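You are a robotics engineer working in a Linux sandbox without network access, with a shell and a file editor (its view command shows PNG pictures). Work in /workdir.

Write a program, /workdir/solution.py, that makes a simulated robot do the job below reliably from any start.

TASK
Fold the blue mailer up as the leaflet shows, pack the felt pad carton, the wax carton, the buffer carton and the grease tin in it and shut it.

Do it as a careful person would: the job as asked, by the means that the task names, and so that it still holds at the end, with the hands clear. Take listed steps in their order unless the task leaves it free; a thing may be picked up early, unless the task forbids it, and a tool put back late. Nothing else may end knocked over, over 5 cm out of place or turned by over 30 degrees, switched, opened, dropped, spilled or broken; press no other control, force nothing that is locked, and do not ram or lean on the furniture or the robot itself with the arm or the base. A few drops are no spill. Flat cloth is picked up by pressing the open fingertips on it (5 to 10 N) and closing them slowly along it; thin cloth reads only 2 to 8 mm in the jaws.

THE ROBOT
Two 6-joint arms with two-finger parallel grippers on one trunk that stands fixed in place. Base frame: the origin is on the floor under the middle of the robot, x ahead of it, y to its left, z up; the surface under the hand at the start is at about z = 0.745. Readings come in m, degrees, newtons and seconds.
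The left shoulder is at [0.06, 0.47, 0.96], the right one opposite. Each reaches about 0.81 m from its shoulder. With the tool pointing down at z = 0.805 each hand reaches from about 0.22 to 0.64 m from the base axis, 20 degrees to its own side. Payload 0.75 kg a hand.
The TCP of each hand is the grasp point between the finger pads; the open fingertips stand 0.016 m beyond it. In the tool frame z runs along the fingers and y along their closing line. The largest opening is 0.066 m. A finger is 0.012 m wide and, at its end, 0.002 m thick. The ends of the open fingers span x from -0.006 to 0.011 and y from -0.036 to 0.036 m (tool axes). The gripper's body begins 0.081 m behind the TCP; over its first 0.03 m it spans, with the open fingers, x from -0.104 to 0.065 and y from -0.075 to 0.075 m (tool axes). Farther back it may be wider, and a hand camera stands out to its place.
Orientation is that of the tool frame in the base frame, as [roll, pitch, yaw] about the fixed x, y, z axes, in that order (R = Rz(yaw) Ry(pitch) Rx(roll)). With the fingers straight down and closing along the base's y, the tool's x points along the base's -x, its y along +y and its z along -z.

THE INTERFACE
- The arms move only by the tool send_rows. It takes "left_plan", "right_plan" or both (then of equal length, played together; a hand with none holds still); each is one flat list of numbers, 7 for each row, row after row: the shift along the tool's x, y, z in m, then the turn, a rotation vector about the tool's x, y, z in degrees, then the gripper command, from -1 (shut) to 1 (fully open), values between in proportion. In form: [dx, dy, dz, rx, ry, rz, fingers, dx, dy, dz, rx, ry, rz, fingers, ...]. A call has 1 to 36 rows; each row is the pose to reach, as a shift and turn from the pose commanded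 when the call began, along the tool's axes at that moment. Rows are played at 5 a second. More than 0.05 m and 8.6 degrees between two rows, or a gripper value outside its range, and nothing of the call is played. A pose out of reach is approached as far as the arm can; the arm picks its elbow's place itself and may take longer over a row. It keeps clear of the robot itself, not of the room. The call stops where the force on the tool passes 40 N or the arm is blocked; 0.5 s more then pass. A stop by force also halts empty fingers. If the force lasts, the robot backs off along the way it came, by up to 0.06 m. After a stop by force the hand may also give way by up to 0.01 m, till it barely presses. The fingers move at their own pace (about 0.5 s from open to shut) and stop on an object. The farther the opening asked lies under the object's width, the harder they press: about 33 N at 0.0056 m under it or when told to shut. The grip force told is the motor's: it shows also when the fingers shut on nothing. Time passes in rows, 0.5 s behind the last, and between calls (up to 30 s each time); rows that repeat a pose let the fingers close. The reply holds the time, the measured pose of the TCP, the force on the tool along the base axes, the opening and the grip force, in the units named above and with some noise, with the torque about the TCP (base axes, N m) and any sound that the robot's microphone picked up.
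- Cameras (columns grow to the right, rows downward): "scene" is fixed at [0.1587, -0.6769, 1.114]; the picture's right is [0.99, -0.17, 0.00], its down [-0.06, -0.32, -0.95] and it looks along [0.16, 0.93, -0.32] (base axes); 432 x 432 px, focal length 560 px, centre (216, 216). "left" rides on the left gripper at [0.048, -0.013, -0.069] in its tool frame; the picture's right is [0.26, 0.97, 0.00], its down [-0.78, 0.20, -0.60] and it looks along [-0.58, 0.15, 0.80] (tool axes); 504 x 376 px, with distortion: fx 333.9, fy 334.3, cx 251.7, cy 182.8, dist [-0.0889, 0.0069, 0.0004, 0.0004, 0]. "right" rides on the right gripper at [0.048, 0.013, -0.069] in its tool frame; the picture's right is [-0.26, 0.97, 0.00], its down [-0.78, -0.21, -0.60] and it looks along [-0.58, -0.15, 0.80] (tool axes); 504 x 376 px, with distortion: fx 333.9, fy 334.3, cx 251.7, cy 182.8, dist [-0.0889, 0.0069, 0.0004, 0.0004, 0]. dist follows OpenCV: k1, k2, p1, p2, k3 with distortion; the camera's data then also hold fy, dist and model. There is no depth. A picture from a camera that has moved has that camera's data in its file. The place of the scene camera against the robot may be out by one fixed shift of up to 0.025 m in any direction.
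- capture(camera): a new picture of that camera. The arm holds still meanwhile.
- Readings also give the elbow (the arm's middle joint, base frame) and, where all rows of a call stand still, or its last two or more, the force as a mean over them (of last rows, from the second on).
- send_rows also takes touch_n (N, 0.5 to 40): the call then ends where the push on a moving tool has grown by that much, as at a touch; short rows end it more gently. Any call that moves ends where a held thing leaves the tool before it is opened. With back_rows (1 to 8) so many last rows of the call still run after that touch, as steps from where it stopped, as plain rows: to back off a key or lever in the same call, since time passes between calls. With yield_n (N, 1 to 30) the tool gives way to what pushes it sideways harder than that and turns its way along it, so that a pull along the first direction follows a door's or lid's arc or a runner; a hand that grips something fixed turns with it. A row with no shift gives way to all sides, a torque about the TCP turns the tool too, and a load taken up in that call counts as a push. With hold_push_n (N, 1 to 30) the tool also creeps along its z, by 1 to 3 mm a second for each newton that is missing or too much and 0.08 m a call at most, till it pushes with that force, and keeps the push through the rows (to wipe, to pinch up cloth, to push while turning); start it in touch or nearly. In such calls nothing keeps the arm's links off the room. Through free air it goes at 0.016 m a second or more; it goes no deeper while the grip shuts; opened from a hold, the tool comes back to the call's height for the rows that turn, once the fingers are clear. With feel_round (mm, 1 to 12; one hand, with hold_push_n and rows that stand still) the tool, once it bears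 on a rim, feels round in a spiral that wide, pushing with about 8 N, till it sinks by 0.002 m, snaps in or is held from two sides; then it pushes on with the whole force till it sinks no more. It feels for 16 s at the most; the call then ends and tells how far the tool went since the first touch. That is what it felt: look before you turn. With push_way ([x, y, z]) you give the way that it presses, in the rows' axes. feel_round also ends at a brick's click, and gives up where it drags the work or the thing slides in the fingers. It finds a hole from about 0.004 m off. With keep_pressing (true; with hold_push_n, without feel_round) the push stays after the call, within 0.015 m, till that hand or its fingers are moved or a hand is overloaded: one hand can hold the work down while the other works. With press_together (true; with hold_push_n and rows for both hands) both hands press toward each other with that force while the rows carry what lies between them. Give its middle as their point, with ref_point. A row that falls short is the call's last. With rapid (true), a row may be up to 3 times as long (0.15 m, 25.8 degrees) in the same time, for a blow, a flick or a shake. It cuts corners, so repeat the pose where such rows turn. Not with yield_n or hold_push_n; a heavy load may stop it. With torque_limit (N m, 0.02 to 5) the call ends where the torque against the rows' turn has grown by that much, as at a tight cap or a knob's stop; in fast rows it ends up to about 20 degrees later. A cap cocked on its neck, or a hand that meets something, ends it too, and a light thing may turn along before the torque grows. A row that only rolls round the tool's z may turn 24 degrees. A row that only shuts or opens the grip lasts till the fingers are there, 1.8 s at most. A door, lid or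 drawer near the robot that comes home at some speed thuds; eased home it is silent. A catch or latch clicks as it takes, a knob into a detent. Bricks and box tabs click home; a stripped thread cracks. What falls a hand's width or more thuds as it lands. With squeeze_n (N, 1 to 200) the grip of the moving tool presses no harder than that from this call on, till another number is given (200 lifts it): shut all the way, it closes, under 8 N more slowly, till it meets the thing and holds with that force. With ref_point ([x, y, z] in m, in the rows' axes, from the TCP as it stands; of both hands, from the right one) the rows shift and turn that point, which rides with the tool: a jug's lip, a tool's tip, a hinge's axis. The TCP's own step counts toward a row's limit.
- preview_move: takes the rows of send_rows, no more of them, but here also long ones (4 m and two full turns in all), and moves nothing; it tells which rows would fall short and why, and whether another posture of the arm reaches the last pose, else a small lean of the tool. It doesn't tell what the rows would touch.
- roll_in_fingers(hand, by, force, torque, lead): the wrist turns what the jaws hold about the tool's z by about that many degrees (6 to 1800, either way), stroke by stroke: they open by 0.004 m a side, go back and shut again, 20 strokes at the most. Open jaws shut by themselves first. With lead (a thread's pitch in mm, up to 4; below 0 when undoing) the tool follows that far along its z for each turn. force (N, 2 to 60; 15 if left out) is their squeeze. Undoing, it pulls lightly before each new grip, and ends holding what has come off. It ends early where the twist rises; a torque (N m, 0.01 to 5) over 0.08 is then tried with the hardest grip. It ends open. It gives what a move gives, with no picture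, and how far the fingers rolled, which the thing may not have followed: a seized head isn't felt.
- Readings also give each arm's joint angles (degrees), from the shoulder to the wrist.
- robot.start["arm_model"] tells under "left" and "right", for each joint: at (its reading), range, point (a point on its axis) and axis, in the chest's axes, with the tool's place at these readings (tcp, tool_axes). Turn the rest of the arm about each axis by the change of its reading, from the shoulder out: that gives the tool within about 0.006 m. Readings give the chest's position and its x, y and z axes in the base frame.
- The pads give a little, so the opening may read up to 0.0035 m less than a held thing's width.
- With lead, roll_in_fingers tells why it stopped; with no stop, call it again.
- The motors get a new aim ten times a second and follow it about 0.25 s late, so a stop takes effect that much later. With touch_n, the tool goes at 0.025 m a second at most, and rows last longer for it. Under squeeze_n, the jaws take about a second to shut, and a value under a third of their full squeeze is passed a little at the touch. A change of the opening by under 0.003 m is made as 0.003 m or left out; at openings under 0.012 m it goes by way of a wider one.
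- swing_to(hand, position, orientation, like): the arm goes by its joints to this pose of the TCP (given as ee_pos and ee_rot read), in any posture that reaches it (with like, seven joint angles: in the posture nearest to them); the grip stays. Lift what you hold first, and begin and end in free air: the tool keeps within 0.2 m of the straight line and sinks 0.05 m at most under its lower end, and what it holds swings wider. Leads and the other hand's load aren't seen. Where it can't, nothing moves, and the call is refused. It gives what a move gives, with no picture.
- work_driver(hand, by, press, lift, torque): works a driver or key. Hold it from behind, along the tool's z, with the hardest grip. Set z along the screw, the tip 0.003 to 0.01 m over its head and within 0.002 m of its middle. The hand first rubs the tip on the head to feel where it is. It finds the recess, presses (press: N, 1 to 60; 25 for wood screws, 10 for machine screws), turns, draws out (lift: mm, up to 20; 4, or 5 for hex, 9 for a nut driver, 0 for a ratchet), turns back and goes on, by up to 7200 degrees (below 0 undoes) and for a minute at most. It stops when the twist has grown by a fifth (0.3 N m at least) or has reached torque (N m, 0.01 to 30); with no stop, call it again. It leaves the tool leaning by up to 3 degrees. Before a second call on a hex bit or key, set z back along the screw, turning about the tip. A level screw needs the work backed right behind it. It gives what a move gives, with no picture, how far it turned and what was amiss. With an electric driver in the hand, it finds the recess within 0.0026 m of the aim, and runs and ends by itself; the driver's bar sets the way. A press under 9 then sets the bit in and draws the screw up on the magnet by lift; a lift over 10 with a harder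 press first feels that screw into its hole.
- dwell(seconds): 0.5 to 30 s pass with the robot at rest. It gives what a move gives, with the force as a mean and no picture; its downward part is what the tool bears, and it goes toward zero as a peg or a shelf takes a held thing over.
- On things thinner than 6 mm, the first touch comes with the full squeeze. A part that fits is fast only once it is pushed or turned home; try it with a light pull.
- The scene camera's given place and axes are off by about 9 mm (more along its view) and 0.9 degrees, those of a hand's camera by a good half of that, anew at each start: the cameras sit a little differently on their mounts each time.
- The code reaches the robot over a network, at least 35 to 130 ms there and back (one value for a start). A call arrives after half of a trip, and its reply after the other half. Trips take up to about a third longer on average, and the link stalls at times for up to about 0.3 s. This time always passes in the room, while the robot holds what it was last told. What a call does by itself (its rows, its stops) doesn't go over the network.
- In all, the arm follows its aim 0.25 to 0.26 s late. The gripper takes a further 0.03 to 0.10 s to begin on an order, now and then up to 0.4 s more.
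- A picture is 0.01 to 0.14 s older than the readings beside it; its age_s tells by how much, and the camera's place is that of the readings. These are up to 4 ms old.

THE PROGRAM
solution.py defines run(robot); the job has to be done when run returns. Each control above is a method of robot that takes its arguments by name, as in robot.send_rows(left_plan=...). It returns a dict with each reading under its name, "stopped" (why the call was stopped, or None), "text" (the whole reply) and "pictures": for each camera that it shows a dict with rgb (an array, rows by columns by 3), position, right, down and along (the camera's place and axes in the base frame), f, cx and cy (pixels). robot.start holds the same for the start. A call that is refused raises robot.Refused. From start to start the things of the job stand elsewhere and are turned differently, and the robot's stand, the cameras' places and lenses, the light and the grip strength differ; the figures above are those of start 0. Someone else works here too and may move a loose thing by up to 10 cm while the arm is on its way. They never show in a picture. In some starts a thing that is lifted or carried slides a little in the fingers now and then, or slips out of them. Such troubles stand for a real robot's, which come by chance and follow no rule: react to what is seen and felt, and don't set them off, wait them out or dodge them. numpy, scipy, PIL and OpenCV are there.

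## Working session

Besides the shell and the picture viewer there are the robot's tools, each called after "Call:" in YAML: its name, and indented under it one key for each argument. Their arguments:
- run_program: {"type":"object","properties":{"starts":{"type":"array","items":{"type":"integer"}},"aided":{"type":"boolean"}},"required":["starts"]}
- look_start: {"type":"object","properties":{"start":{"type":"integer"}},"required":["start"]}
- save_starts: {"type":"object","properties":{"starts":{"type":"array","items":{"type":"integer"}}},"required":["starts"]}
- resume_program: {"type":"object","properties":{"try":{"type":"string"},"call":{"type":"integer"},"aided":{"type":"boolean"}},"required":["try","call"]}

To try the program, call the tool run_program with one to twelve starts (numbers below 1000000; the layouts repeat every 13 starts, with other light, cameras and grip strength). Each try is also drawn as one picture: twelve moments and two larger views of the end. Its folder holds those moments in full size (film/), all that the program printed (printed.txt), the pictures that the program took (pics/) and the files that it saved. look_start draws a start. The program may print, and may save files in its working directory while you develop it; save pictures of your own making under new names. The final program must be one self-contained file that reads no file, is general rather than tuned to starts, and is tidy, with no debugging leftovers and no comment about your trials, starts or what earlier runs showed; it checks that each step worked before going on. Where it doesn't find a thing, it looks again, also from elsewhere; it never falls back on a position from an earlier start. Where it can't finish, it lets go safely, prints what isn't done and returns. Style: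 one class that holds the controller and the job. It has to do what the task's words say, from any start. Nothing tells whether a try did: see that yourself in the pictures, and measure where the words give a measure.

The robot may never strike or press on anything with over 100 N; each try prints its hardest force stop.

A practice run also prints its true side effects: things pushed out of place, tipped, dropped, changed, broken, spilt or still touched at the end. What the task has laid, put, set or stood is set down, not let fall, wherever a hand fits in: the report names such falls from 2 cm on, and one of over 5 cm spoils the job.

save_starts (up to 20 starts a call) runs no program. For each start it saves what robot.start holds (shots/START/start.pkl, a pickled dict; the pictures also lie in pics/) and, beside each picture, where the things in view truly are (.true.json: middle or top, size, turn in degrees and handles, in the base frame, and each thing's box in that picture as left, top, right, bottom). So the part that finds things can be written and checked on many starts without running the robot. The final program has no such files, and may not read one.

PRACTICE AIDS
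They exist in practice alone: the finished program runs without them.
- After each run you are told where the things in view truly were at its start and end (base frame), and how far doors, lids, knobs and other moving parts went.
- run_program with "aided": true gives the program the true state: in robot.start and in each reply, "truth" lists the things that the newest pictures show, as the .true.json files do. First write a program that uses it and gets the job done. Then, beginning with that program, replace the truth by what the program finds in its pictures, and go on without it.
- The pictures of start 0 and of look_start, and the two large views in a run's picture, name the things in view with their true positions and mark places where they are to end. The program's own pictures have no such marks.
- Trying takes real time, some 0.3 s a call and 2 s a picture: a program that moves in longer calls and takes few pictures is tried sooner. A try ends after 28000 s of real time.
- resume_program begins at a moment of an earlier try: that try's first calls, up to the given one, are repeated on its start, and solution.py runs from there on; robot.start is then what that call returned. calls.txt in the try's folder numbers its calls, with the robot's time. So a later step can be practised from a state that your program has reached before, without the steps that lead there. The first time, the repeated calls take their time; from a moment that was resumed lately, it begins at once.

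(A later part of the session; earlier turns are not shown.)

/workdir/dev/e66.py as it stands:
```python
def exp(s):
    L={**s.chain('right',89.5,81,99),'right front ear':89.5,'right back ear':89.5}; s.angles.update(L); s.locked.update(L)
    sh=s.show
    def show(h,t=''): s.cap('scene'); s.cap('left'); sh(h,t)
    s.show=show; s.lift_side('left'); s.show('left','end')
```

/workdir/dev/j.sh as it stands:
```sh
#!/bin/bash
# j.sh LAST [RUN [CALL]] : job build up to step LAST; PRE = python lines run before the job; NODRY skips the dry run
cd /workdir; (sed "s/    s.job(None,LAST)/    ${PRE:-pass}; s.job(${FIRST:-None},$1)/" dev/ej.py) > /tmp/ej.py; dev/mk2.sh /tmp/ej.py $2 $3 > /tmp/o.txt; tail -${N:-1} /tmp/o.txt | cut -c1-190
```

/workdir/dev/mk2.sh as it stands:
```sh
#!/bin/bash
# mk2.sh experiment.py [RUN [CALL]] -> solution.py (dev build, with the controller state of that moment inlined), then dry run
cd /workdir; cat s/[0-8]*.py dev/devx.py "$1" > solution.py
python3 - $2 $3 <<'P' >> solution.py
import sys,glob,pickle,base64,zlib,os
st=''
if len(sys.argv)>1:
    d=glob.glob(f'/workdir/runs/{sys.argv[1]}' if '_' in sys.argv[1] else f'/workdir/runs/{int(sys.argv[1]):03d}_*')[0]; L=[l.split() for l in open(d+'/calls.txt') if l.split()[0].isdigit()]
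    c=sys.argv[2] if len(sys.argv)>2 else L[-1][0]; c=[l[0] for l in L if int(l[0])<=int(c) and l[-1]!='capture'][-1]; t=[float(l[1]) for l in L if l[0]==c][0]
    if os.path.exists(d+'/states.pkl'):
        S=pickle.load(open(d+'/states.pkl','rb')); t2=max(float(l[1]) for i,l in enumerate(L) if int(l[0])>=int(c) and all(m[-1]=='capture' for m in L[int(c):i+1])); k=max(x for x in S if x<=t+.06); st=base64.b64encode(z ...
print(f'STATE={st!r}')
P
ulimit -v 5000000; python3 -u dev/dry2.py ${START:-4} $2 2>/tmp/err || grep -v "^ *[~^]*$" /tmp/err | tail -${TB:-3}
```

```bash
cd /workdir && sed -n 1,330p s/50_job.py
```

```text
    # ---- holding and folding ----

    def approach(self, hand, target):
        """Takes a hand to where it begins to take hold, and makes sure that the mailer has not been moved."""
        self.travel(hand, target)
        place, angles = self.place, self.angles
        self.observe([self.sample_mailer(self.view(camera)) for camera in ("scene", self.other(hand))])
        moved = np.abs(self.place - place) > [8, 8, 4]
        if moved.any():
            raise RuntimeError("the mailer has been moved")
        self.place, self.angles = place, angles

    def pinch(self, hand, least, most, squeeze=200):
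        """Shuts the fingers on something of such a thickness."""
        self.grip(hand, 0, 3 if squeeze > 30 else 6, squeeze)
        self.show(hand, 'pinch')
        if not least <= self.last[f"{hand}_width"] * 1000 <= most:
            raise RuntimeError(f"the {hand} hand did not get hold")

    def pin_base(self, hand, wall):
        """Presses the base on the table near its middle, clear of a wall that is to come up."""
        spots = [(u, SIDE[hand] * v, CARD) for u in (-12, 0, 12) for v in (-20, 5, 30, 55)]
        turns = self.leaning(-65 * SIDE[hand], 35, (25, 61))
        points, turns = np.repeat(spots, len(turns), 0), np.tile(turns, (len(spots), 1, 1))
        stages = [self.stage(points + [0, 0, up], turns, push=DOWN, back=back) for up, back in ((30, 50), (8, 0))]
        stages += [self.stage(points, turns, push=DOWN, angles={wall: angle}) for angle in (65, 100)]
        stages[-1]["cost"] += (((points - [0, -20 * SIDE[hand], CARD]) / [8, 20, 1]) ** 2).sum(1)
        way = self.choose(hand, stages, rigid=True)
        self.approach(hand, way[0])
        self.follow(hand, way[1:2], pace=20)
        self.follow(hand, [(*way[2][:3], 21 * DOWN)], pace=5, rest=2)
        self.show(hand, 'pinned')

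    def clamp(self, hand, press=16):
        """Grips the front wall from above and presses it down, which holds the mailer and keeps that wall upright."""
        turns = self.forking(0, [0], range(-60, 61, 10))
        turns = turns[SIDE[hand] * turns[:, 1, 2] < -0.3]
        points = np.repeat([[-63, SIDE[hand] * v, 48] for v in (25, 40, 55)], len(turns), 0)
        turns = np.tile(turns, (3, 1, 1))
        stages = [self.stage(points - [out, 0, 0], turns, opening, back=back, touch=["front wall"])
                  for out, opening, back in ((6, OPEN, 60), (6, OPEN, 0), (0, 36, 0))]
        across = SIDE[hand] * (points[:, 1, None] + turns[:, 1] @ (self.hand_points[0] - [2, 0, 16]).T)
        stages[-1]["cost"] += (np.maximum(15 - across.min(1), 0) / 8) ** 2 + (points[:, 1] / 25) ** 2
        way = self.choose(hand, stages, rigid=True)
        self.approach(hand, way[0])
        self.follow(hand, way[1:])
        self.pinch(hand, 0.5, 5)
        self.nudge(hand, force=(0, 0, -press), rest=2)
        self.angles["front wall"] = 90

    def drag(self, hand, place):
        """Slides the mailer, which the hand holds, to another place."""
        position, axes = self.pose_of(hand, self.joints[hand])
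        point, press, targets = self.to_mailer(position), self.force[hand], []
        for share in np.linspace(0, 1, 6)[1:]:
            between = self.place + share * (np.array(place) - self.place)
            targets.append((self.to_base(point, between), self.about(2, between[2] - self.place[2]) @ axes,
                            self.opening[hand], np.zeros(3)))
        self.nudge(hand, force=(0, 0, 0), rest=0)
        self.follow(hand, targets, pace=15, rest=2)
        self.place = np.array(place, float)
        self.nudge(hand, force=press, rest=2)

    def release(self, hand, back=60, up=40):
        """Lifts a hand off and draws it back along its fingers, as far as the arm can."""
        position, axes = self.pose_of(hand, self.joints[hand])
        for share in (1, 0.7, 0.4, 0.1):
            ends = (position + [0, 0, 8], position + [0, 0, up] - share * back * axes[:, 2])
            rows = self.rows_along(hand, [(end, axes, self.opening[hand], np.zeros(3)) for end in ends], 25)
            if rows:
                self.play(hand, rows, 0)
                return

    def slide(self, hand, place, goal, spots, height, press, touch=()):
        """Presses both open fingertips on a flat thing, at one of the spots, and drags it from its place to a goal (x, y).

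        The fingertips creep on it, so they move briskly, and a little farther than the thing is to go.
        """
        pairs = [((u, v, height), turn) for u, v, toward in spots for turn in self.forking(toward, [0], range(-40, 41, 10))]
        points, turns = (np.array(part) for part in zip(*pairs))
        shift = np.r_[goal - place[:2], 0] @ self.about(2, place[2])
        pull = DOWN + 0.4 * shift / np.linalg.norm(shift)
        stops = ((0, 45, 0), (0, 8, 0), (0, 0, DOWN), (0.1, 0, pull), (1.1, 0, pull), (1.1, 0, pull), (1.1, 4, 0), (1.1, 45, 0))
        way = self.choose(hand, [self.stage(points + share * shift + [0, 0, up], turns, 58, 0, DOWN, np.full(3, press) * push,
                                            None if share else touch, place=place) for share, up, push in stops], rigid=True)
        self.travel(hand, way[0])
        self.follow(hand, way[1:2], pace=20)
        self.follow(hand, way[2:3], pace=5)
        self.follow(hand, way[3:], pace=36, rest=0)

    def nudging_spot(self, by):
        """Where a fingertip starts in order to turn the blank that way round, its heading, and the blank's pivot."""
        if by > 0:
            return np.array([72, 212, 0]), 180, np.array([40, -80, 0])
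        if self.angles["back wall"] < 10:
            return np.array([200, 163, 0]), -90, np.array([-70, 0, 0])
        return np.array([-72, 212, 0]), 0, np.array([15, -60, 0])

    def turned_place(self, by):
        pivot = self.nudging_spot(by)[2]
        return np.r_[self.to_base(pivot - self.about(2, by) @ pivot)[:2], self.place[2] + by]

    def turn_blank(self, by):
        """Turns the blank by sliding a fingertip along the table against its edge."""
        start, heading, pivot = self.nudging_spot(by)
        points = [start + [0, 0, z] for z in (40, 6, -2)]
        points += [self.about(2, angle) @ (start - pivot) + pivot for angle in np.linspace(0, by + 2.5 * np.sign(by), 4)[1:]]
        way = self.choose("left", [self.stage(point, self.leaning(heading + 180, 90, (10, 41)), push=DOWN, facing=0,
                                              force=1.5 * DOWN * (point[2] < 1))
                                   for point in points + [points[-1] + [0, 0, 40]]], rigid=True)
        self.touch_table("left", way, DOWN)
        self.follow("left", way[3:], pace=10, rest=0)
        self.place = self.turned_place(by)

    def touch_table(self, hand, way, finger):
        """Comes down onto the table along a way, and tells by how much the fingertip stays above where it should."""
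        self.travel(hand, way[0])
        self.follow(hand, way[1:2])
        self.settle(hand)
        self.follow(hand, way[2:3], pace=4, rest=2)
        axes = way[2][1]
        return self.fingertip(hand, np.sign(axes[:, 1] @ self.about(2, self.place[2]) @ finger))[2]

    def pry_ear(self, hand, end, push):
        """Presses a fingertip against the edge of a flat ear and lifts it by friction, so that a finger fits under."""
        sign, u = SIDE[hand], 90 if end == "back" else -90
        outward, turns = np.array([0, sign, 0.0]), self.forking(-90 * sign, [7], range(-20, 21, 10))

        def stages(floor):
            stops = [(162.5, 40, 0, 0), (162.5, 6, 0, 0), (162.5, -2, 0, -2), (157, floor, push, -1)]
            stops += [(100 + 57 * np.cos(angle), floor + 57 * np.sin(angle), push, 2) for angle in np.radians(range(7, 36, 7))]
            return [self.stage(np.array([u, sign * v, z]), turns, OPEN, outward, force=[0, 0, up] - inward * outward)
                    for v, z, inward, up in stops + [(168, 42, 0, 0), (168, 70, 0, 0)]]

        floor = self.touch_table(hand, self.choose(hand, stages(0), rigid=True), outward)
        way = self.choose(hand, stages(floor), onward=True, rigid=True)
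        self.follow(hand, way[3:4], pace=3, rest=2)
        self.show(hand, 'floor %.1f' % floor)
        self.follow(hand, way[4:-2], rest=0)
        self.show(hand, 'pried')
        self.follow(hand, way[-2:], rest=0)

    def astride(self, name, slants):
        """The tool turns, on the flat blank, that have a panel between the fingers and point at its hinge aslant."""
        fingers = self.about(2, np.array(slants)) @ -np.array([*PANELS[name][2], 0])
        return np.array([np.c_[np.cross([0, 0, up], along), [0, 0, up], along] for along in fingers for up in (1, -1)])

    def fold_wall(self, hand, end, far=156):
        """Pinches a raised ear at its root, and swings the wall by it far past square, so that it stays upright."""
        sign, ahead = SIDE[hand], 1 if end == "back" else -1
        wall, ear, start = f"{end} wall", f"{hand} {end} ear", self.angles[f"{end} wall"]
        slants = -sign * ahead * np.array([10, 20, 30, 40])

        def held(angle, opening=0, back=0, force=(0, 0, 0)):
            angles = {wall: angle, ear: np.interp(angle, [0, 70, 110, 156], [51, 12, -4, -36])}
            turn, shift = self.fold({**self.angles, **angles})[ear]
            return self.stage(turn @ [ahead * 111, sign * 105, CARD / 2] + shift, turn @ self.astride(ear, slants), opening,
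                              back=back, force=force, angles=angles, touch=[wall, ear, "lid", f"{hand} wing"])

        stages = []
        for v, up, share in ((185, 40, 0), (170, 4, 0), (145, 4, 0), (118, 6, 1)):
            point, push = self.underside(wall, ahead * 102, sign * v, {})
            turn = self.fold({**self.angles, ear: np.interp(start, [0, 70], [40, 12])})[ear][0]
            stages.append(self.stage(point + push * (up - min(0.7 * start, 25)), turn @ self.astride(ear, share * slants),
                                     OPEN, -push, touch=[wall, ear] if stages else ()))
        stages.append(held(start, 14))
        for angle in (*np.linspace(start, 100, 7)[1:], *np.linspace(100, far, 5)[1:]):
            push = self.underside(wall, 0, 0, {wall: angle})[1]
            stages.append(held(angle, force=push * min(1 + angle / 30, 4) + DOWN * np.interp(angle, [60, 100, 156], [0, 8, 11])))
        stages += [held(angle, force=5 * DOWN) for angle in (130, 110, 88)] + [held(88, 36, back) for back in (0, 45, 90)]
        way = self.choose(hand, stages, rigid=True)
        self.travel(hand, way[0])
        self.follow(hand, way[1:2])
        self.settle(hand)
        self.follow(hand, way[2:5], pace=10, rest=2)
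        self.pinch(hand, 0.5, 9)
        self.follow(hand, way[5:11], rest=0)
        self.show(hand, 'at 100')
        self.angles[wall] = 100
        self.let_go()
        self.park(self.other(hand), 400)
        self.follow(hand, way[11:15], rest=2)
        self.show(hand, 'at end')
        self.follow(hand, way[15:18], rest=0)
        self.grip(hand, 36)
        self.follow(hand, way[18:], pace=20, rest=0)
        self.angles.update({wall: 80, ear: 0})

    def fold_ear(self, hand, side, end):
        """Sweeps an ear in, far past square, so that it stays near square when it springs back."""
        name, sign = f"{side} {end} ear", SIDE[side]
        spot = (93.5 if end == "back" else -93.5, sign * 143)
        start = self.angles[name]
        turns = self.leaning(-90 * sign, 100, (15, 61))
        point, push = self.underside(name, *spot, {name: min(start, 0) - 25})
        stages = [self.stage(point, turns, push=push, back=back, facing=-0.3) for back in (45, 0)]
        for angle in np.linspace(start, 155, 11):
            point, push = self.underside(name, *spot, {name: angle})
            stages.append(self.stage(point, turns, push=push, force=push * max(angle, 0) / 50, touch=[name],
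                                     angles={name: angle}, facing=np.interp(angle, [0, 120], [0, 0.35])))
        way = self.choose(hand, stages)
        self.travel(hand, way[0])
        self.follow(hand, way[1:])
        self.follow(hand, [(*stop[:3], np.zeros(3)) for stop in way[::-1]], pace=20, rest=0)
        self.angles[name] = 80

    def push_panel(self, hand, name, spot, start, end, turns, force=0.0, at=None):
        """Pushes a panel with the shut fingers from one angle to another, and comes back the same way."""
        stages = []
        for angle in np.linspace(start, end, int(abs(end - start) / 15) + 2):
            point, push = self.underside(at or name, *spot, {name: angle})
            if not stages:
                stages.append(self.stage(point, turns, push=push, back=40, facing=0))
            stages.append(self.stage(point, turns, push=push, force=push * force * (angle - start) / (end - start),
                                     touch=[at or name], angles={name: max(angle, self.angles[name])}, facing=0.1))
        way = self.choose(hand, stages)
        self.travel(hand, way[0])
        self.follow(hand, way[1:])
        self.follow(hand, [(*stop[:3], np.zeros(3)) for stop in way[::-1]], pace=20, rest=0)

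    def chain(self, side, outer, top=0, inner=0):
        return {f"{side} outer wall": outer, f"{side} wall top": top, f"{side} inner wall": inner}

    def lift_side(self, side):
        """The holding hand raises the mailer to let a finger under one side, which is then bent up as a whole."""
        hand, sign, name = side, SIDE[side], f"{side} inner wall"
        inward, turns = np.array([0, -sign, 0.0]), self.forking(-90 * sign, [30, 37], range(-30, 31, 10))
        stages = [self.stage([-30, sign * v, 14], turns, OPEN, -inward) for v in (262, 226)]
        for lift, reach in ((12, 224), (22, 222), (34, 220), (46, 218), (58, 216), (70, 215), (82, 215)):
            angles = self.chain(side, lift)
            point, push = self.underside(name, -30, sign * reach, angles)
            stages.append(self.stage(point - push * max(48 - lift, 0) / 4, turns, OPEN, -inward, None, 2 * push,
                                     list(angles), angles))
        way = self.choose(hand, stages)
        self.travel(hand, way[0])
        holder = self.other(hand)
        far = 105 if self.angles[f"{holder} outer wall"] > 80 else 238
        by = sign * np.degrees(34 / (far + 238))
        self.nudge(holder, force=(0, 0, 0), rest=0)
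        self.rock(holder, by, 0, (0, -sign * far, 0))
        self.show(holder, 'raised')
        self.follow(hand, way[1:3])
        self.show(hand, 'under')
        self.rock(holder, -by, 0, (0, -sign * far, 0))
        self.nudge(holder, force=(0, 0, -16))
        self.follow(hand, way[3:])
        self.follow(hand, [(*way[-3][:3], np.zeros(3))], pace=20, rest=0)
        self.nudge(hand, -70 * inward, pace=20, rest=0)
        self.angles.update(self.chain(side, 40))

    def crease_side(self, side, far=122):
        """Pinches a side across its wall top, which keeps the inner crease straight, and bends the outer wall down under it."""
        hand, sign, name = side, SIDE[side], f"{side} wall top"
        flat = self.astride(name, sign * np.array([0, 5, 10, 15]))
        spots = np.repeat([(u, sign * 166.5, CARD / 2) for u in (-10, 0, 10)], len(flat), 0)
        flat = np.tile(flat, (3, 1, 1))
        touch = [*self.chain(side, 0), f"{side} front ear", f"{side} back ear"]

        def held(outer, top, opening=0, back=0, force=0):
            angles = self.chain(side, outer, top)
            turn, shift = self.fold({**self.angles, **angles})[name]
            return self.stage(spots @ turn.T + shift, turn @ flat, opening, back=back, angles=angles,
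                              force=-force * self.underside(f"{side} outer wall", 0, 0, angles)[1], touch=touch)

        stages, start = [], self.angles[f"{side} outer wall"]
        steep = self.fold({**self.angles, **self.chain(side, 72)})[name][0] @ flat
        for outer, reach, opening in ((start - 5, 258, OPEN), (start - 2, 226, OPEN), (55, 222, OPEN), (68, 212, 36)):
            point, push = self.underside(f"{side} inner wall", 0, sign * reach, self.chain(side, outer))
            stages.append(self.stage(point, steep, opening, -push, touch=touch, angles=self.chain(side, max(outer, start))))
        stages.append(held(72, 0, 16))
        stages += [held(72 - 69 * share, far * share, force=4 + 3 * share) for share in np.linspace(0, 1, 7)[1:]]
        stages += [held(40, 75), held(72, 40), held(45, 55), held(45, 55, 44), held(45, 55, 44, 100)]
        way = self.choose(hand, stages, rigid=True)
        self.travel(hand, way[0])
        self.follow(hand, way[1:5])
        self.settle(hand)
        self.pinch(hand, 0.5, 6)
        self.follow(hand, way[5:11], pace=6, rest=2)
        self.show(hand, 'stamped')
        self.follow(hand, way[11:14], rest=0)
        self.grip(hand, 44)
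        self.follow(hand, way[15:], pace=20, rest=0)
        self.angles.update(self.chain(side, 42, 58))

    def roll_side(self, side):
        """One finger stands the outer wall up while the other rolls the inner wall down; both end pinching them."""
        hand, sign = side, SIDE[side]
        inward, toward, sways = np.array([0, -sign, 0.0]), -90 * sign, range(-30, 31, 10)
        touch = [*self.chain(side, 0), f"{side} front ear", f"{side} back ear"]
        stages = []
        for v, height, tilt, opening, outer, top, inner, push in (
                (210, 45, 55, 66, 42, 58, 0, 0), (175, 34, 55, 66, 52, 62, 0, 1), (140, 24, 55, 66, 68, 70, 0, 2),
                (118, 24, 55, 66, 78, 80, 0, 3), (105.5, 24, 52, 66, 90, 78, 0, 6), (105.5, 20, 40, 62, 90, 88, 15, 4),
                (105.5, 16, 30, 58, 90, 88, 25, 3), (105.5, 15, 20, 50, 90, 88, 38, 2), (105.5, 15, 10, 40, 90, 88, 50, 1),
                (105.5, 15, 2, 32, 90, 88, 60, 0), (105.5, 15, -4, 26, 90, 88, 66, 0)):
            stages.append(self.stage(np.array([-12, sign * v, height]), self.forking(toward, [tilt], sways), opening, -inward,
                                     None, push * inward - [0, 0, 3 * (inner > 0)], touch if stages else (),
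                                     self.chain(side, outer, top, inner)))
        way = self.choose(hand, stages)
        self.travel(hand, way[0])
        self.follow(hand, way[1:], pace=8)
        self.grip(hand, 0, 3)

    def click_side(self, side):
        """Rolls the pinch outward, which lifts the tabs over the base; then rocks it lightly till they click home."""
        self.play(side, [(self.read_joints(side), 0, 4 * DOWN)])
        for squeeze, rocks in ((200, [(6, 4)]), (14, [(4, 3), (-7, 6), (-5, 8), (-4, 8), (6, 3)]),
                               (9, [(5, 3), (-5, 6), (-5, 8), (5, 3)])):
            self.grip(side, 0, 4, squeeze)
            for by, press in rocks:
                self.rock(side, -SIDE[side] * by, press)
                self.show(side, 'sq%d rock%d' % (squeeze, by))
                if self.clicked:
                    self.rock(side, SIDE[side] * 4, 9)
                    self.show(side, 'seated')
                    return

    def rock(self, hand, by, press, pivot=None):
        """Rolls the hand about the mailer's u axis, round a pivot or round its own fingertips."""
        position, axes = self.pose_of(hand, self.joints[hand])
        heading = self.about(2, self.place[2])
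        turn = heading @ self.about(0, by) @ heading.T
        pivot = position + axes @ [2, 0, 16] if pivot is None else self.to_base(pivot)
        self.follow(hand, [(pivot + turn @ (position - pivot), turn @ axes, 0, np.array([0, 0, -press]))], rest=2)

    def clamp_ear(self, hand):
        """Grips a back ear and presses it down, which holds the mailer and keeps the back wall upright."""
        name, sign = f"{hand} back ear", SIDE[hand]
        turns = self.forking(sign * (self.angles[name] - 180), [0, 10], range(-50, 51, 10))
        way = self.choose(hand, [self.stage(self.underside(name, 100, sign * 146, angles)[0], turns, opening, back=back,
```

```bash
cd /workdir && START=6 N=3 dev/j.sh 20; START=0 dev/mk2.sh dev/e66.py 110_start0 459 | tail -3 | cut -c1-200; cat dev/devx.py dev/ej.py
```

```text
DONE @0
DONE @0
dry ok: robot 1010 s, cpu 29.8 s, max rotvec step 7.9
DONE @898
DONE @898
dry ok: robot 18 s, cpu 0.4 s, max rotvec step 7.7

import pickle,time,sys,copy,base64,zlib
KEEP=('stand','locked','offset','mount','balance','things','holder','home','spots','table_end','step','holdname','eye','bias','slack','force','opening','sent','joints','place','angles','obstacles')
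ABBR={'front wall':'fw','back wall':'bw','lid':'lid','flap':'flap','base':'base'}
for sd in HANDS:
    for k,v in {'back ear':'be','front ear':'fe','wing':'w','outer wall':'ow','wall top':'wt','inner wall':'iw'}.items(): ABBR[sd+' '+k]=sd[0]+v
FULL={v:k for k,v in ABBR.items()}
def tname(n): return 'base' if n=='blue mailer' else n[12:].replace('lid wing','wing').replace('tuck ','') if n.startswith('blue mailer') else None
CEN={'base':(0,0),'back wall':(94.1,0),'front wall':(-93.9,0),'lid':(186.5,0),'flap':(275.5,0)}
for sd,sg in SIDE.items():
    for k,v in {'back ear':(92.6,127.6),'front ear':(-92.6,127.6),'wing':(187,116.3),'outer wall':(0,135.9),'wall top':(0,171.7),'inner wall':(0,207.1)}.items(): CEN[sd+' '+k]=(v[0],sg*v[1])
class Dev(MailerPacker):
    def __init__(s,robot):
        if STATE: pics=robot.start.get('pictures'); robot.start['pictures']={h:'x' for h in HANDS}
        super().__init__(robot)
        if STATE: robot.start['pictures']=pics
        s.caps=[]; s.seen={}; s.fake=type(robot).__name__=='Fake'; np.set_printoptions(suppress=True,linewidth=200)
        s.states={}; s.trace=False; s.obs=[]
        if s.fake: robot.owner=s
        s.step=-1
        if STATE:
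            s.__dict__.update(pickle.loads(zlib.decompress(base64.b64decode(STATE)))); hn=getattr(s,'holdname',None); s.hold=hn and (getattr(s,hn[0]),*hn[1:]); s.keep()
        if STATE and s.fake:
            robot.q={h:s.joints[h] for h in HANDS}; robot.c={h:[s.sent[h][0]/1000,s.sent[h][1]] for h in HANDS}; robot.g={h:s.opening[h]/33-1 for h in HANDS}; s.last=robot.rep()
    def truth(s):
        T={tname(t['name']):t for t in s.last.get('truth') or []}
        s.tru={**getattr(s,'tru',{}),**{k:t['now'] for k,t in T.items() if k in PANELS and 'now' in t}}
        return {k:t['now'] for k,t in T.items() if k in PANELS and 'now' in t},(np.array([T['base']['centre'][0]*1000,T['base']['centre'][1]*1000,T['base']['yaw']+90]) if 'base' in T else None)
    def view(s,c,data=None):
        if data=='x': return {'pose':None}
        if data is not None: return super().view(c,data)
        r=s.robot.capture(camera=c); s.last={**s.last,'truth':r.get('truth')}; v=super().view(c,r['pictures'][c])
        v['truth']=s.truth(); v['t']=s.last['time_s']; s.keep()
        return v
    def observe(s,views,hinges=()):
        if s.fake: return True
        rec=dict(views=[{**{k:x for k,x in v.items() if k!='rays'},'rgb':cv2.imencode('.png',v['rgb'].clip(0,255).astype(np.uint8))[1]} for v in views],hinges=hinges,place=s.place.copy(),angles=dict(s.angles),offset=copy.deepcopy(s.offset),stand=copy.deepcopy(s.stand),mount=copy.deepcopy(s.mount))
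        ok=super().observe(views,hinges); A={}; P=None
        for v in views: A.update(v['truth'][0]); P=v['truth'][1] if v['truth'][1] is not None else P
        rec.update(true=A,trueplace=P,outplace=s.place.copy(),out=dict(s.angles)); s.obs.append(rec); s.keep()
        print('@%.0f obs%d'%(s.last['time_s'],len(s.obs)-1),'%.2f'%s.discord(s.mailer_misfit(views)),'%.0f,%.0f,%.0f'%tuple(s.place),'' if P is None else 'e%.0f,%.0f,%.0f'%tuple(s.place-P),*['%s=%.0f'%(ABBR[k],a)+('(%.0f)'%A[k] if k in A and abs(A[k]-a)>2.5 else '' if k in A else '?') for k,a in s.angles.items() if k in hinges or abs(A.get(k,a)-a)>4 or abs(a-rec['angles'][k])>4])
        return ok
    def note_bearings(s,V):
        if s.fake: return
        print('@%.0f cal'%s.last['time_s'],*['%s%.0f'%(v['camera'][0]+('-' if v['joints'] is not None and v['joints'][4]<0 else ''),100*s.discord(s.mailer_misfit([v],True))) for v in V],*[s.stand[h].round(1) for h in HANDS])
    def keep(s):
        s.holdname=s.hold and (s.hold[0].__name__,*s.hold[1:])
        s.states[s.last['time_s']]=copy.deepcopy({k:getattr(s,k) for k in KEEP if hasattr(s,k)})
    def play(s,*a,**k):
        try: super().play(*a,**k)
        finally: s.keep()
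    def follow(s,h,targets,pace=12,rest=1):
        if not s.trace or len(targets)<3: return super().follow(h,targets,pace,rest)
        for i in range(0,len(targets),s.trace):
            super().follow(h,targets[i:i+s.trace],pace,rest if i+s.trace>=len(targets) else 0); s.show(h,min(i+s.trace,len(targets)))
    def cal4(s):
        s.offset={'left':np.array([0.68,0.65,-0.65,-3.04,1.9,-1.74]),'right':np.array([2.5,1.68,-1.55,-7.36,0.78,-2.97])}
    def at(s,x,y,hd,**A): s.place=np.array([x,y,hd],float); s.angles.update({FULL[k]:v for k,v in A.items()})
    def rehome(s,dz=8):
        for h in HANDS:
            p,R=s.pose_of(h,s.read_joints(h)); q=s.joints_for(h,p+[0,0,dz],R,s.read_joints(h)); p,R=s.aim(h,q,np.zeros(3))
            s.opening[h]=min(66,s.last[h+'_width']*1000)
            s.last=s.robot.swing_to(hand=h,position=(p/1000).tolist(),orientation=Rotation.from_matrix(R).as_euler('xyz',degrees=True).tolist(),like=np.insert(q,2,0).tolist()); s.sent[h]=(p,R); s.joints[h]=q
    def cap(s,c,tag=''):
        r=s.robot.capture(camera=c); s.caps.append(dict(cam=c,tag=tag,pic=r['pictures'][c],truth=r.get('truth'),read={k:v for k,v in s.last.items() if k not in('pictures','truth','arm_model')},place=s.place.copy(),angles=dict(s.angles))); s.last={**s.last,'truth':r.get('truth')}; s.keep(); return r
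    def sync(s,pose=True):
        T={tname(t['name']):t for t in s.last.get('truth') or []}; T={k:t for k,t in T.items() if k in PANELS}
        for k,t in T.items():
            if 'now' in t: s.angles[k]=t['now']
        def known(k): return k=='base' or (k in T and known(PANELS[k][0]))
        F=s.fold(s.angles); K=[k for k in T if known(k) and (k=='base' or T[k]['centre'][2]<.80)]
        if len(K)<3 or not pose: return
        A=np.array([F[k][0]@[*CEN[k],1.5]+F[k][1] for k in K])[:,:2]; B=np.array([T[k]['centre'][:2] for k in K])*1000; a=A-A.mean(0); b=B-B.mean(0)
        hd=np.degrees(np.arctan2((a[:,0]*b[:,1]-a[:,1]*b[:,0]).sum(),(a*b).sum())); s.place=np.array([*(B.mean(0)-s.about(2,hd)[:2,:2]@A.mean(0)),hd])
    def ang(s):
        o=''
        for t in s.last.get('truth') or []:
            k=tname(t['name'])
            if k=='base' and s.seen.get('M')!=(t['centre'],t['yaw'],t['tilt']): s.seen['M']=(t['centre'],t['yaw'],t['tilt']); o+=' M%d,%d,%g'%(t['centre'][0]*1000,t['centre'][1]*1000,t['yaw']+90)+(' t%g'%t['tilt'] if t['tilt'] else '')
            if k in ABBR and 'now' in t and abs(t['now']-s.seen.get(k,0))>1: s.seen[k]=t['now']; o+=' %s=%.0f'%(ABBR[k],t['now'])
        return o
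    def show(s,h,tag=''):
        if s.fake: return
        e=(s.pose_of(h,s.read_joints(h))[0]-s.pose_of(h,s.joints[h])[0])@s.about(2,s.place[2]); f=lambda v:','.join('%.0f'%x for x in v)
        print(*(['@%.1f'%s.last['time_s']] if isinstance(tag,str) else []),tag,h[0],f(s.fingertip(h)),'e',f(e),'F',f(np.array(s.last.get(h+'_mean force',s.last[h+'_force']))@s.about(2,s.place[2])),'w%.1f'%(s.last[h+'_width']*1000),s.ang(),*[l for l in s.last['text'].split('\n') if 'sound' in l.lower() or 'click' in l or 'heard' in l])
    def choose(s,hand,stages,*a,**k):
        s.stg=stages; return super().choose(hand,stages,*a,**k)
    def worst(s,hand,stop,stage):
        other=HANDS[hand=='left']; C={**s.obstacles,other:s.hand_cloud(other,s.joints[other],s.opening[other])}
        for n,(R,t) in s.fold({**s.angles,**(stage['angles'] or {})}).items():
            p=s.panel_points[n]@R.T+t; C[ABBR[n]]=s.to_base(p[p[:,2]>6])
        o=[]
        for n,p in C.items():
            if len(p):
                l=(p-stop[0])@stop[1]*[1,SIDE[hand],1]; f,b=s.hand_distance(*l.T,stop[2]); o+=[(b.min(),n+':b%s'%np.round(l[b.argmin()]).astype(int))]+([] if FULL.get(n,n) in stage['touch'] else [(f.min()+5,n+':f')])
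        return ' '.join('%s %.0f'%(n,g) for g,n in sorted(o)[:2])
    def note(s,hand,way,gaps,cost):
        if not s.fake: return
        def d(R):
            R=s.about(2,-s.place[2])@R; az=np.degrees(np.arctan2(R[1,2],R[0,2])); t=np.degrees(np.arccos(min(1,-R[2,2]))); M=s.lean(az,t,0).T@R
            return '%.0f/%.0f/%.0f'%(az,t,-np.degrees(np.arctan2(M[1,0],M[0,0])))
        print(sys._getframe(3).f_code.co_name[:9],hand[0],'q5 %.0f'%way[0][4][4],'cost %.0f'%cost,'gap',*['%.0f'%min(g,40) for g in gaps],'|',*[d(way[i][1]) for i in sorted({0,len(way)//3,2*len(way)//3,len(way)-1})],*([s.worst(hand,way[np.argmin(gaps)],s.stg[np.argmin(gaps)])] if min(gaps)<10 else []))
    def pinch(s,h,a,b,sq=200):
        if s.fake: return s.grip(h,0,3,sq)
        return super().pinch(h,a,b,sq)
    def survey_goods(s,n):
        if s.fake: return
        super().survey_goods(n); T={t['name'].replace('spares ',''):t for t in s.last.get('truth') or []}
        print('@%.0f board'%s.last['time_s'],s.things['board'].round(),'end %.0f'%s.table_end,*[k[:4]+str((s.things[k][:2]-np.array(T[k]['centre'][:2])*1000).round()) for k in ['board',*n] if k in T])
    def note_trouble(s):
        if not s.fake: s.cap('scene'); print('   TROUBLE @%.1f'%s.last['time_s'],s.ang())
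        import traceback
        print('   at',*['%s:%d'%(f.name,f.lineno) for f in traceback.extract_tb(sys.exc_info()[2])[1:] if f.name not in('<lambda>',)])
        if s.fake or getattr(s,'strict',False): raise KeyboardInterrupt
    def job(s,first=None,last=99):
        first=s.step if first is None else first
        for i,st in enumerate(s.steps(),-1):
            if first<=i<=last:
                s.step=i; print('==',i,st[0],'@%.0f'%s.last['time_s']); s.see_to(*st)
import builtins
LINES=[]
def print(*a):
    LINES.append(' '.join(map(str,a)))
    if LOUD: builtins.print(*a)
LOUD=True
def run(robot):
    global LOUD
    s=Dev(robot); LOUD=s.fake
    try: exp(s); print('DONE @%.0f'%s.last['time_s'])
    except (RuntimeError,KeyboardInterrupt) as e:
        print('ERR',e); s.cap('scene'); print(s.ang())
        if s.fake: raise
    except Exception:
        import traceback; print(traceback.format_exc()[-600:])
        if s.fake: raise
    finally: open('trace.txt','w').write('\n'.join(LINES)+'\n'); builtins.print(LINES[-1][:80]); pickle.dump(s.obs,open('obs.pkl','wb')); pickle.dump(s.states,open('states.pkl','wb')); pickle.dump(s.caps,open('caps.pkl','wb')); pickle.dump([({}, {k:v for k,v in s.last.items() if k!='pictures'})],open('log.pkl','wb'))
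def explain(s,hand,stage):
    J=s.joints_for(hand,stage['position'],stage['axes'],1)
    for i,q in enumerate(J):
        R=s.about(2,-s.place[2])@stage['axes'][i]
        print('f',np.round(R[:,2],2),'cam',np.round(R[:,0],2),'q',np.round(q),s.worst(hand,(stage['position'][i],stage['axes'][i],stage['opening']),stage))
class Loose(Dev):
    """Plans only: hands jump to their targets."""
    def read_joints(s,h): return s.joints[h] if hasattr(s,'joints') and h in s.joints and hasattr(s,'log') else super().read_joints(h)
    def play(s,h,rows,rest=1,**k): s.joints[h],s.opening[h],s.force[h]=rows[-1]
    def follow(s,h,T,pace=12,rest=1,rapid=False):
        q=T[-1][4] if len(T[-1])>4 else s.joints_for(h,*T[-1][:2],s.joints[h])
        if np.isfinite(q).all(): s.joints[h]=q
        s.opening[h]=T[-1][2]
    def travel(s,h,t,rest=1): s.follow(h,[t])
    def note(s,hand,way,gaps,cost):
        if s.loud: super().note(hand,way,gaps,cost)
        s.log.append((sys._getframe(2).f_code.co_name if sys._getframe(2).f_code.co_name!='choose' else sys._getframe(3).f_code.co_name,cost,min(gaps)))
    def score(s,f,loud=False):
        s.log=[]; s.loud=loud
        try: f()
        except RuntimeError as e: s.log.append(('X',999,-99))
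        return ' '.join('%s:%.0f/%.0f'%(n[:4],c,g) for n,c,g in s.log if n!='park')
def exp(s):
    if s.fake:
        s.seek_blank=lambda:s.at(360,341,26); s.calibrate=lambda n:True; s.table_end=-400
        if 'board' not in s.things: s.mark('board',np.array([453,-15,-11.]),*BOARD)
        def sg(n):
            b=s.things['board']
            for (k,g),(u,v) in zip(GOODS.items(),((-98,0),(-30,0),(36,0),(106,42))):
                if k in n: s.mark(k,np.r_[s.to_base([u,v,0],b)[:2],b[2]+90],*g[:2],27)
            s.mark('board',b,*BOARD)
        s.survey_goods=sg
        pe=s.pry_ear
        def pry(h,e,p): pe(h,e,p); s.angles[f'{h} {e} ear']=12
        s.pry_ear=pry; ck=s.click_side
        def cl(h): ck(h); s.clicked=True
        s.click_side=cl
        def li(n):
            for k in n: s.mark(k,np.r_[s.to_base([*SLOTS[k],0])[:2],s.place[2]],*GOODS[k][:2],21)
            return []
        s.look_inside=li
    s.job(None,LAST)state at 839.5 for 110_start0 call 459 time 839.5
```

Call:
resume_program:
  try: "110_start0"
  call: 459
  aided: true

```text
start 0: the program ran to its end; ended at 859 s after 16 calls; force stops 0; side effects: spares kit was pushed out of place; spares box front is still touched; picture: runs/112_start0/film.png
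truly, at the start (base frame, m): blue mailer middle [0.284, 0.305, 0.746], turned -96.0 degrees; felt pad carton middle [0.331, -0.221, 0.763], turned 160.0 degrees; blue mailer inside top [0.288, 0.305, 0.748], turned -96.0 degrees; wax carton middle [0.354, -0.157, 0.763], turned 160.0 degrees; buffer carton middle [0.376, -0.095, 0.763], turned 160.0 degrees; grease tin middle [0.361, -0.015, 0.763], turned 160.0 degrees; spares board middle [0.364, -0.129, 0.749], turned 160.0 degrees; blue mailer right back ear middle [0.362, 0.168, 0.746], turned to 0.0 degrees (shut 90.0, open 0.0); blue mailer back wall middle [0.377, 0.295, 0.746], turned to -0.0 degrees (shut 90.0, open 0.0); blue mailer right outer wall middle [0.269, 0.17, 0.746], turned to 0.0 degrees (shut 90.0, open 0.0); blue mailer right lid wing middle [0.457, 0.169, 0.746], turned to 0.0 degrees (shut 90.0, open 0.0); blue mailer right wall top middle [0.265, 0.134, 0.746], turned to 0.0 degrees (shut 90.0, open 0.0); blue mailer right inner wall middle [0.261, 0.099, 0.746], turned to 0.0 degrees (shut 90.0, open 0.0); blue mailer lid middle [0.469, 0.284, 0.746], turned to -0.0 degrees (shut 90.0, open 0.0); blue mailer right front ear middle [0.177, 0.189, 0.746], turned to -0.0 degrees (shut 90.0, open 0.0); blue mailer front wall middle [0.19, 0.315, 0.746], turned to 0.0 degrees (shut 90.0, open 0.0)
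truly, at the end (base frame, m): blue mailer middle [0.426, 0.068, 0.747], turned -63.0 degrees; blue mailer inside top [0.43, 0.07, 0.748], turned -63.0 degrees; wax carton middle [0.352, -0.293, 0.763], turned 154.0 degrees; buffer carton middle [0.38, -0.233, 0.763], turned 154.0 degrees; grease tin middle [0.373, -0.152, 0.763], turned 154.0 degrees; blue mailer front wall middle [0.371, 0.04, 0.779], turned to 89.2 degrees (shut 90.0, open 0.0); blue mailer right front ear middle [0.442, -0.037, 0.778], turned to 89.6 degrees (shut 90.0, open 0.0); blue mailer right wall top middle [0.472, -0.021, 0.812], turned to 80.0 degrees (shut 90.0, open 0.0); blue mailer right inner wall middle [0.471, -0.018, 0.781], turned to 100.1 degrees (shut 90.0, open 0.0); blue mailer right outer wall middle [0.474, -0.024, 0.779], turned to 89.7 degrees (shut 90.0, open 0.0); blue mailer left inner wall middle [0.333, 0.248, 0.769], turned to -1.0 degrees (shut 90.0, open 0.0); blue mailer left wall top middle [0.348, 0.22, 0.752], turned to 26.2 degrees (shut 90.0, open 0.0); blue mailer back wall middle [0.482, 0.097, 0.779], turned to 87.5 degrees (shut 90.0, open 0.0); blue mailer left lid wing middle [0.433, 0.202, 0.872], turned to 1.2 degrees (shut 90.0, open 0.0); blue mailer left front ear middle [0.347, 0.146, 0.778], turned to 77.9 degrees (shut 90.0, open 0.0); blue mailer lid middle [0.486, 0.099, 0.871], turned to -0.8 degrees (shut 90.0, open 0.0)
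truly, parts that move: blue mailer right back ear turns from 90 (shut) to 0 (open) degrees: 0 at the start, -8.9 to 142.6 on the way, 89.5 at the end; blue mailer back wall turns from 90 (shut) to 0 (open) degrees: -0 at the start, -0 to 147 on the way, 87.5 at the end; blue mailer right outer wall turns from 90 (shut) to 0 (open) degrees: 0 at the start, 0 to 90.5 on the way, 89.7 at the end; blue mailer right lid wing turns from 90 (shut) to 0 (open) degrees: 0 at the start, -1.5 to 2.3 on the way, -1.5 at the end; blue mailer right wall top turns from 90 (shut) to 0 (open) degrees: 0 at the start, 0 to 113.7 on the way, 80 at the end; blue mailer right inner wall turns from 90 (shut) to 0 (open) degrees: 0 at the start, -0.8 to 122.9 on the way, 100.1 at the end; blue mailer lid turns from 90 (shut) to 0 (open) degrees: -0 at the start, -1.1 to 0.6 on the way, -0.8 at the end; blue mailer right front ear turns from 90 (shut) to 0 (open) degrees: -0 at the start, -9.8 to 166.6 on the way, 89.6 at the end
DONE @858
```

```bash
cd /workdir && cat runs/112_start0/trace.txt; ls runs/112_start0 runs/112_start0/pics; cat dev/sheet.py | head -30; grep -n -A12 '== 9 ' runs/110_start0/trace.txt | cut -c1-170
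```

```text
@848.0 raised r -62,-24,55 e -0,5,-1 F 13,5,-2 w2.3  M422,71,28 t5 fw=90 rwt=80 riw=100 row=90 rbe=90 bw=88 lfe=76
@849.9 under l -29,197,38 e 1,1,1 F -1,3,-6 w65.9  M425,68,27 t4 low=2 lbe=74
@858.5 end l -31,207,117 e -1,-1,0 F 5,-5,-4 w65.9  M426,68,27 rfe=90 lwt=26 lw=1 lfe=78
DONE @858
runs/112_start0:
calls.txt
caps.pkl
film
film.png
log.pkl
obs.pkl
pics
printed.txt
solution.py
states.pkl
trace.txt

runs/112_start0/pics:
516_scene.json
516_scene.png
517_left.json
517_left.png
519_scene.json
519_scene.png
520_left.json
520_left.png
526_scene.json
526_scene.png
527_left.json
527_left.png
import sys,pickle,cv2,numpy as np,glob
def sheet(run,sel=None,cols=3,scale=1.0,gamma=1.0,out='/tmp/a.png'):
    d=glob.glob(f'/workdir/runs/{int(run):03d}_*')[0]
    C=pickle.load(open(d+'/caps.pkl','rb'))
    idx=list(range(len(C))) if sel is None else sel
    ims=[]
    for i in idx:
        c=C[i]; im=c['pic']['rgb'][:,:,::-1]
        if c['cam']!='scene' and c['pic']['down'][2]>0: im=im[::-1,::-1]
        if c['cam']=='scene': im=cv2.resize(np.ascontiguousarray(im),(376,376),interpolation=cv2.INTER_AREA); im=np.pad(im,((0,0),(64,64),(0,0)))
        im=(255*(im/255.)**gamma).astype(np.uint8); im=cv2.resize(im,None,fx=scale,fy=scale,interpolation=cv2.INTER_CUBIC if scale>1 else cv2.INTER_AREA)
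        cv2.putText(im,f"{i} {c['cam'][0]} {c['tag']}",(3,14),0,0.5,(0,255,255),1); ims.append(im)
    while len(ims)%cols: ims.append(np.zeros_like(ims[0]))
    cv2.imwrite(out,np.vstack([np.hstack(ims[r:r+cols]) for r in range(0,len(ims),cols)]))
if __name__=='__main__':
    a=sys.argv
    sel=None if len(a)<3 or a[2]=='all' else list(eval(a[2]))
    sheet(a[1],sel,int(a[3]) if len(a)>3 else 3,float(a[4]) if len(a)>4 else 1,float(a[5]) if len(a)>5 else 1)
77:== 9 left side raised @809
78-@819 obs37 0.14 353,146,13 e2,-4,0 rwt=9(80)
79-@826 obs38 0.15 353,145,13 e2,-5,0 row=95(90) rwt=9(80) riw=91(100)
80-@830.0 pinch r -64,-22,49 e -1,3,1 F -10,-10,2 w2.3  M351,150,13 fw=88 bw=88
81-@832 obs39 0.13 352,144,13 e1,-6,-1 row=97(90) rwt=9(80) riw=91(100)
82-@840 obs40 0.14 425,65,27 e2,-5,0 row=95(90) rwt=8(80) riw=90(100)
83-@862 obs41 0.09 429,64,27 e3,-4,0 bw=87 low=7? lwt=10? liw=10? row=97(90) rwt=9(80) riw=90(100)
84-@880 obs42 0.08 425,67,28 e3,-4,-0 bw=87 low=7? lwt=11? liw=12? row=97(90) rwt=9(80) riw=90(100)
85-@898 obs43 0.09 426,66,28 e3,-4,1 bw=87 low=7? lwt=15? liw=9? row=96(90) rwt=9(80) riw=90(100)
86-ERR no success in 3 tries
87- M423,70,27 lfe=80
```

```bash
cd /workdir && python3 dev/sheet.py 112 all 3 1 0.8
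```

```text
(no output)
```

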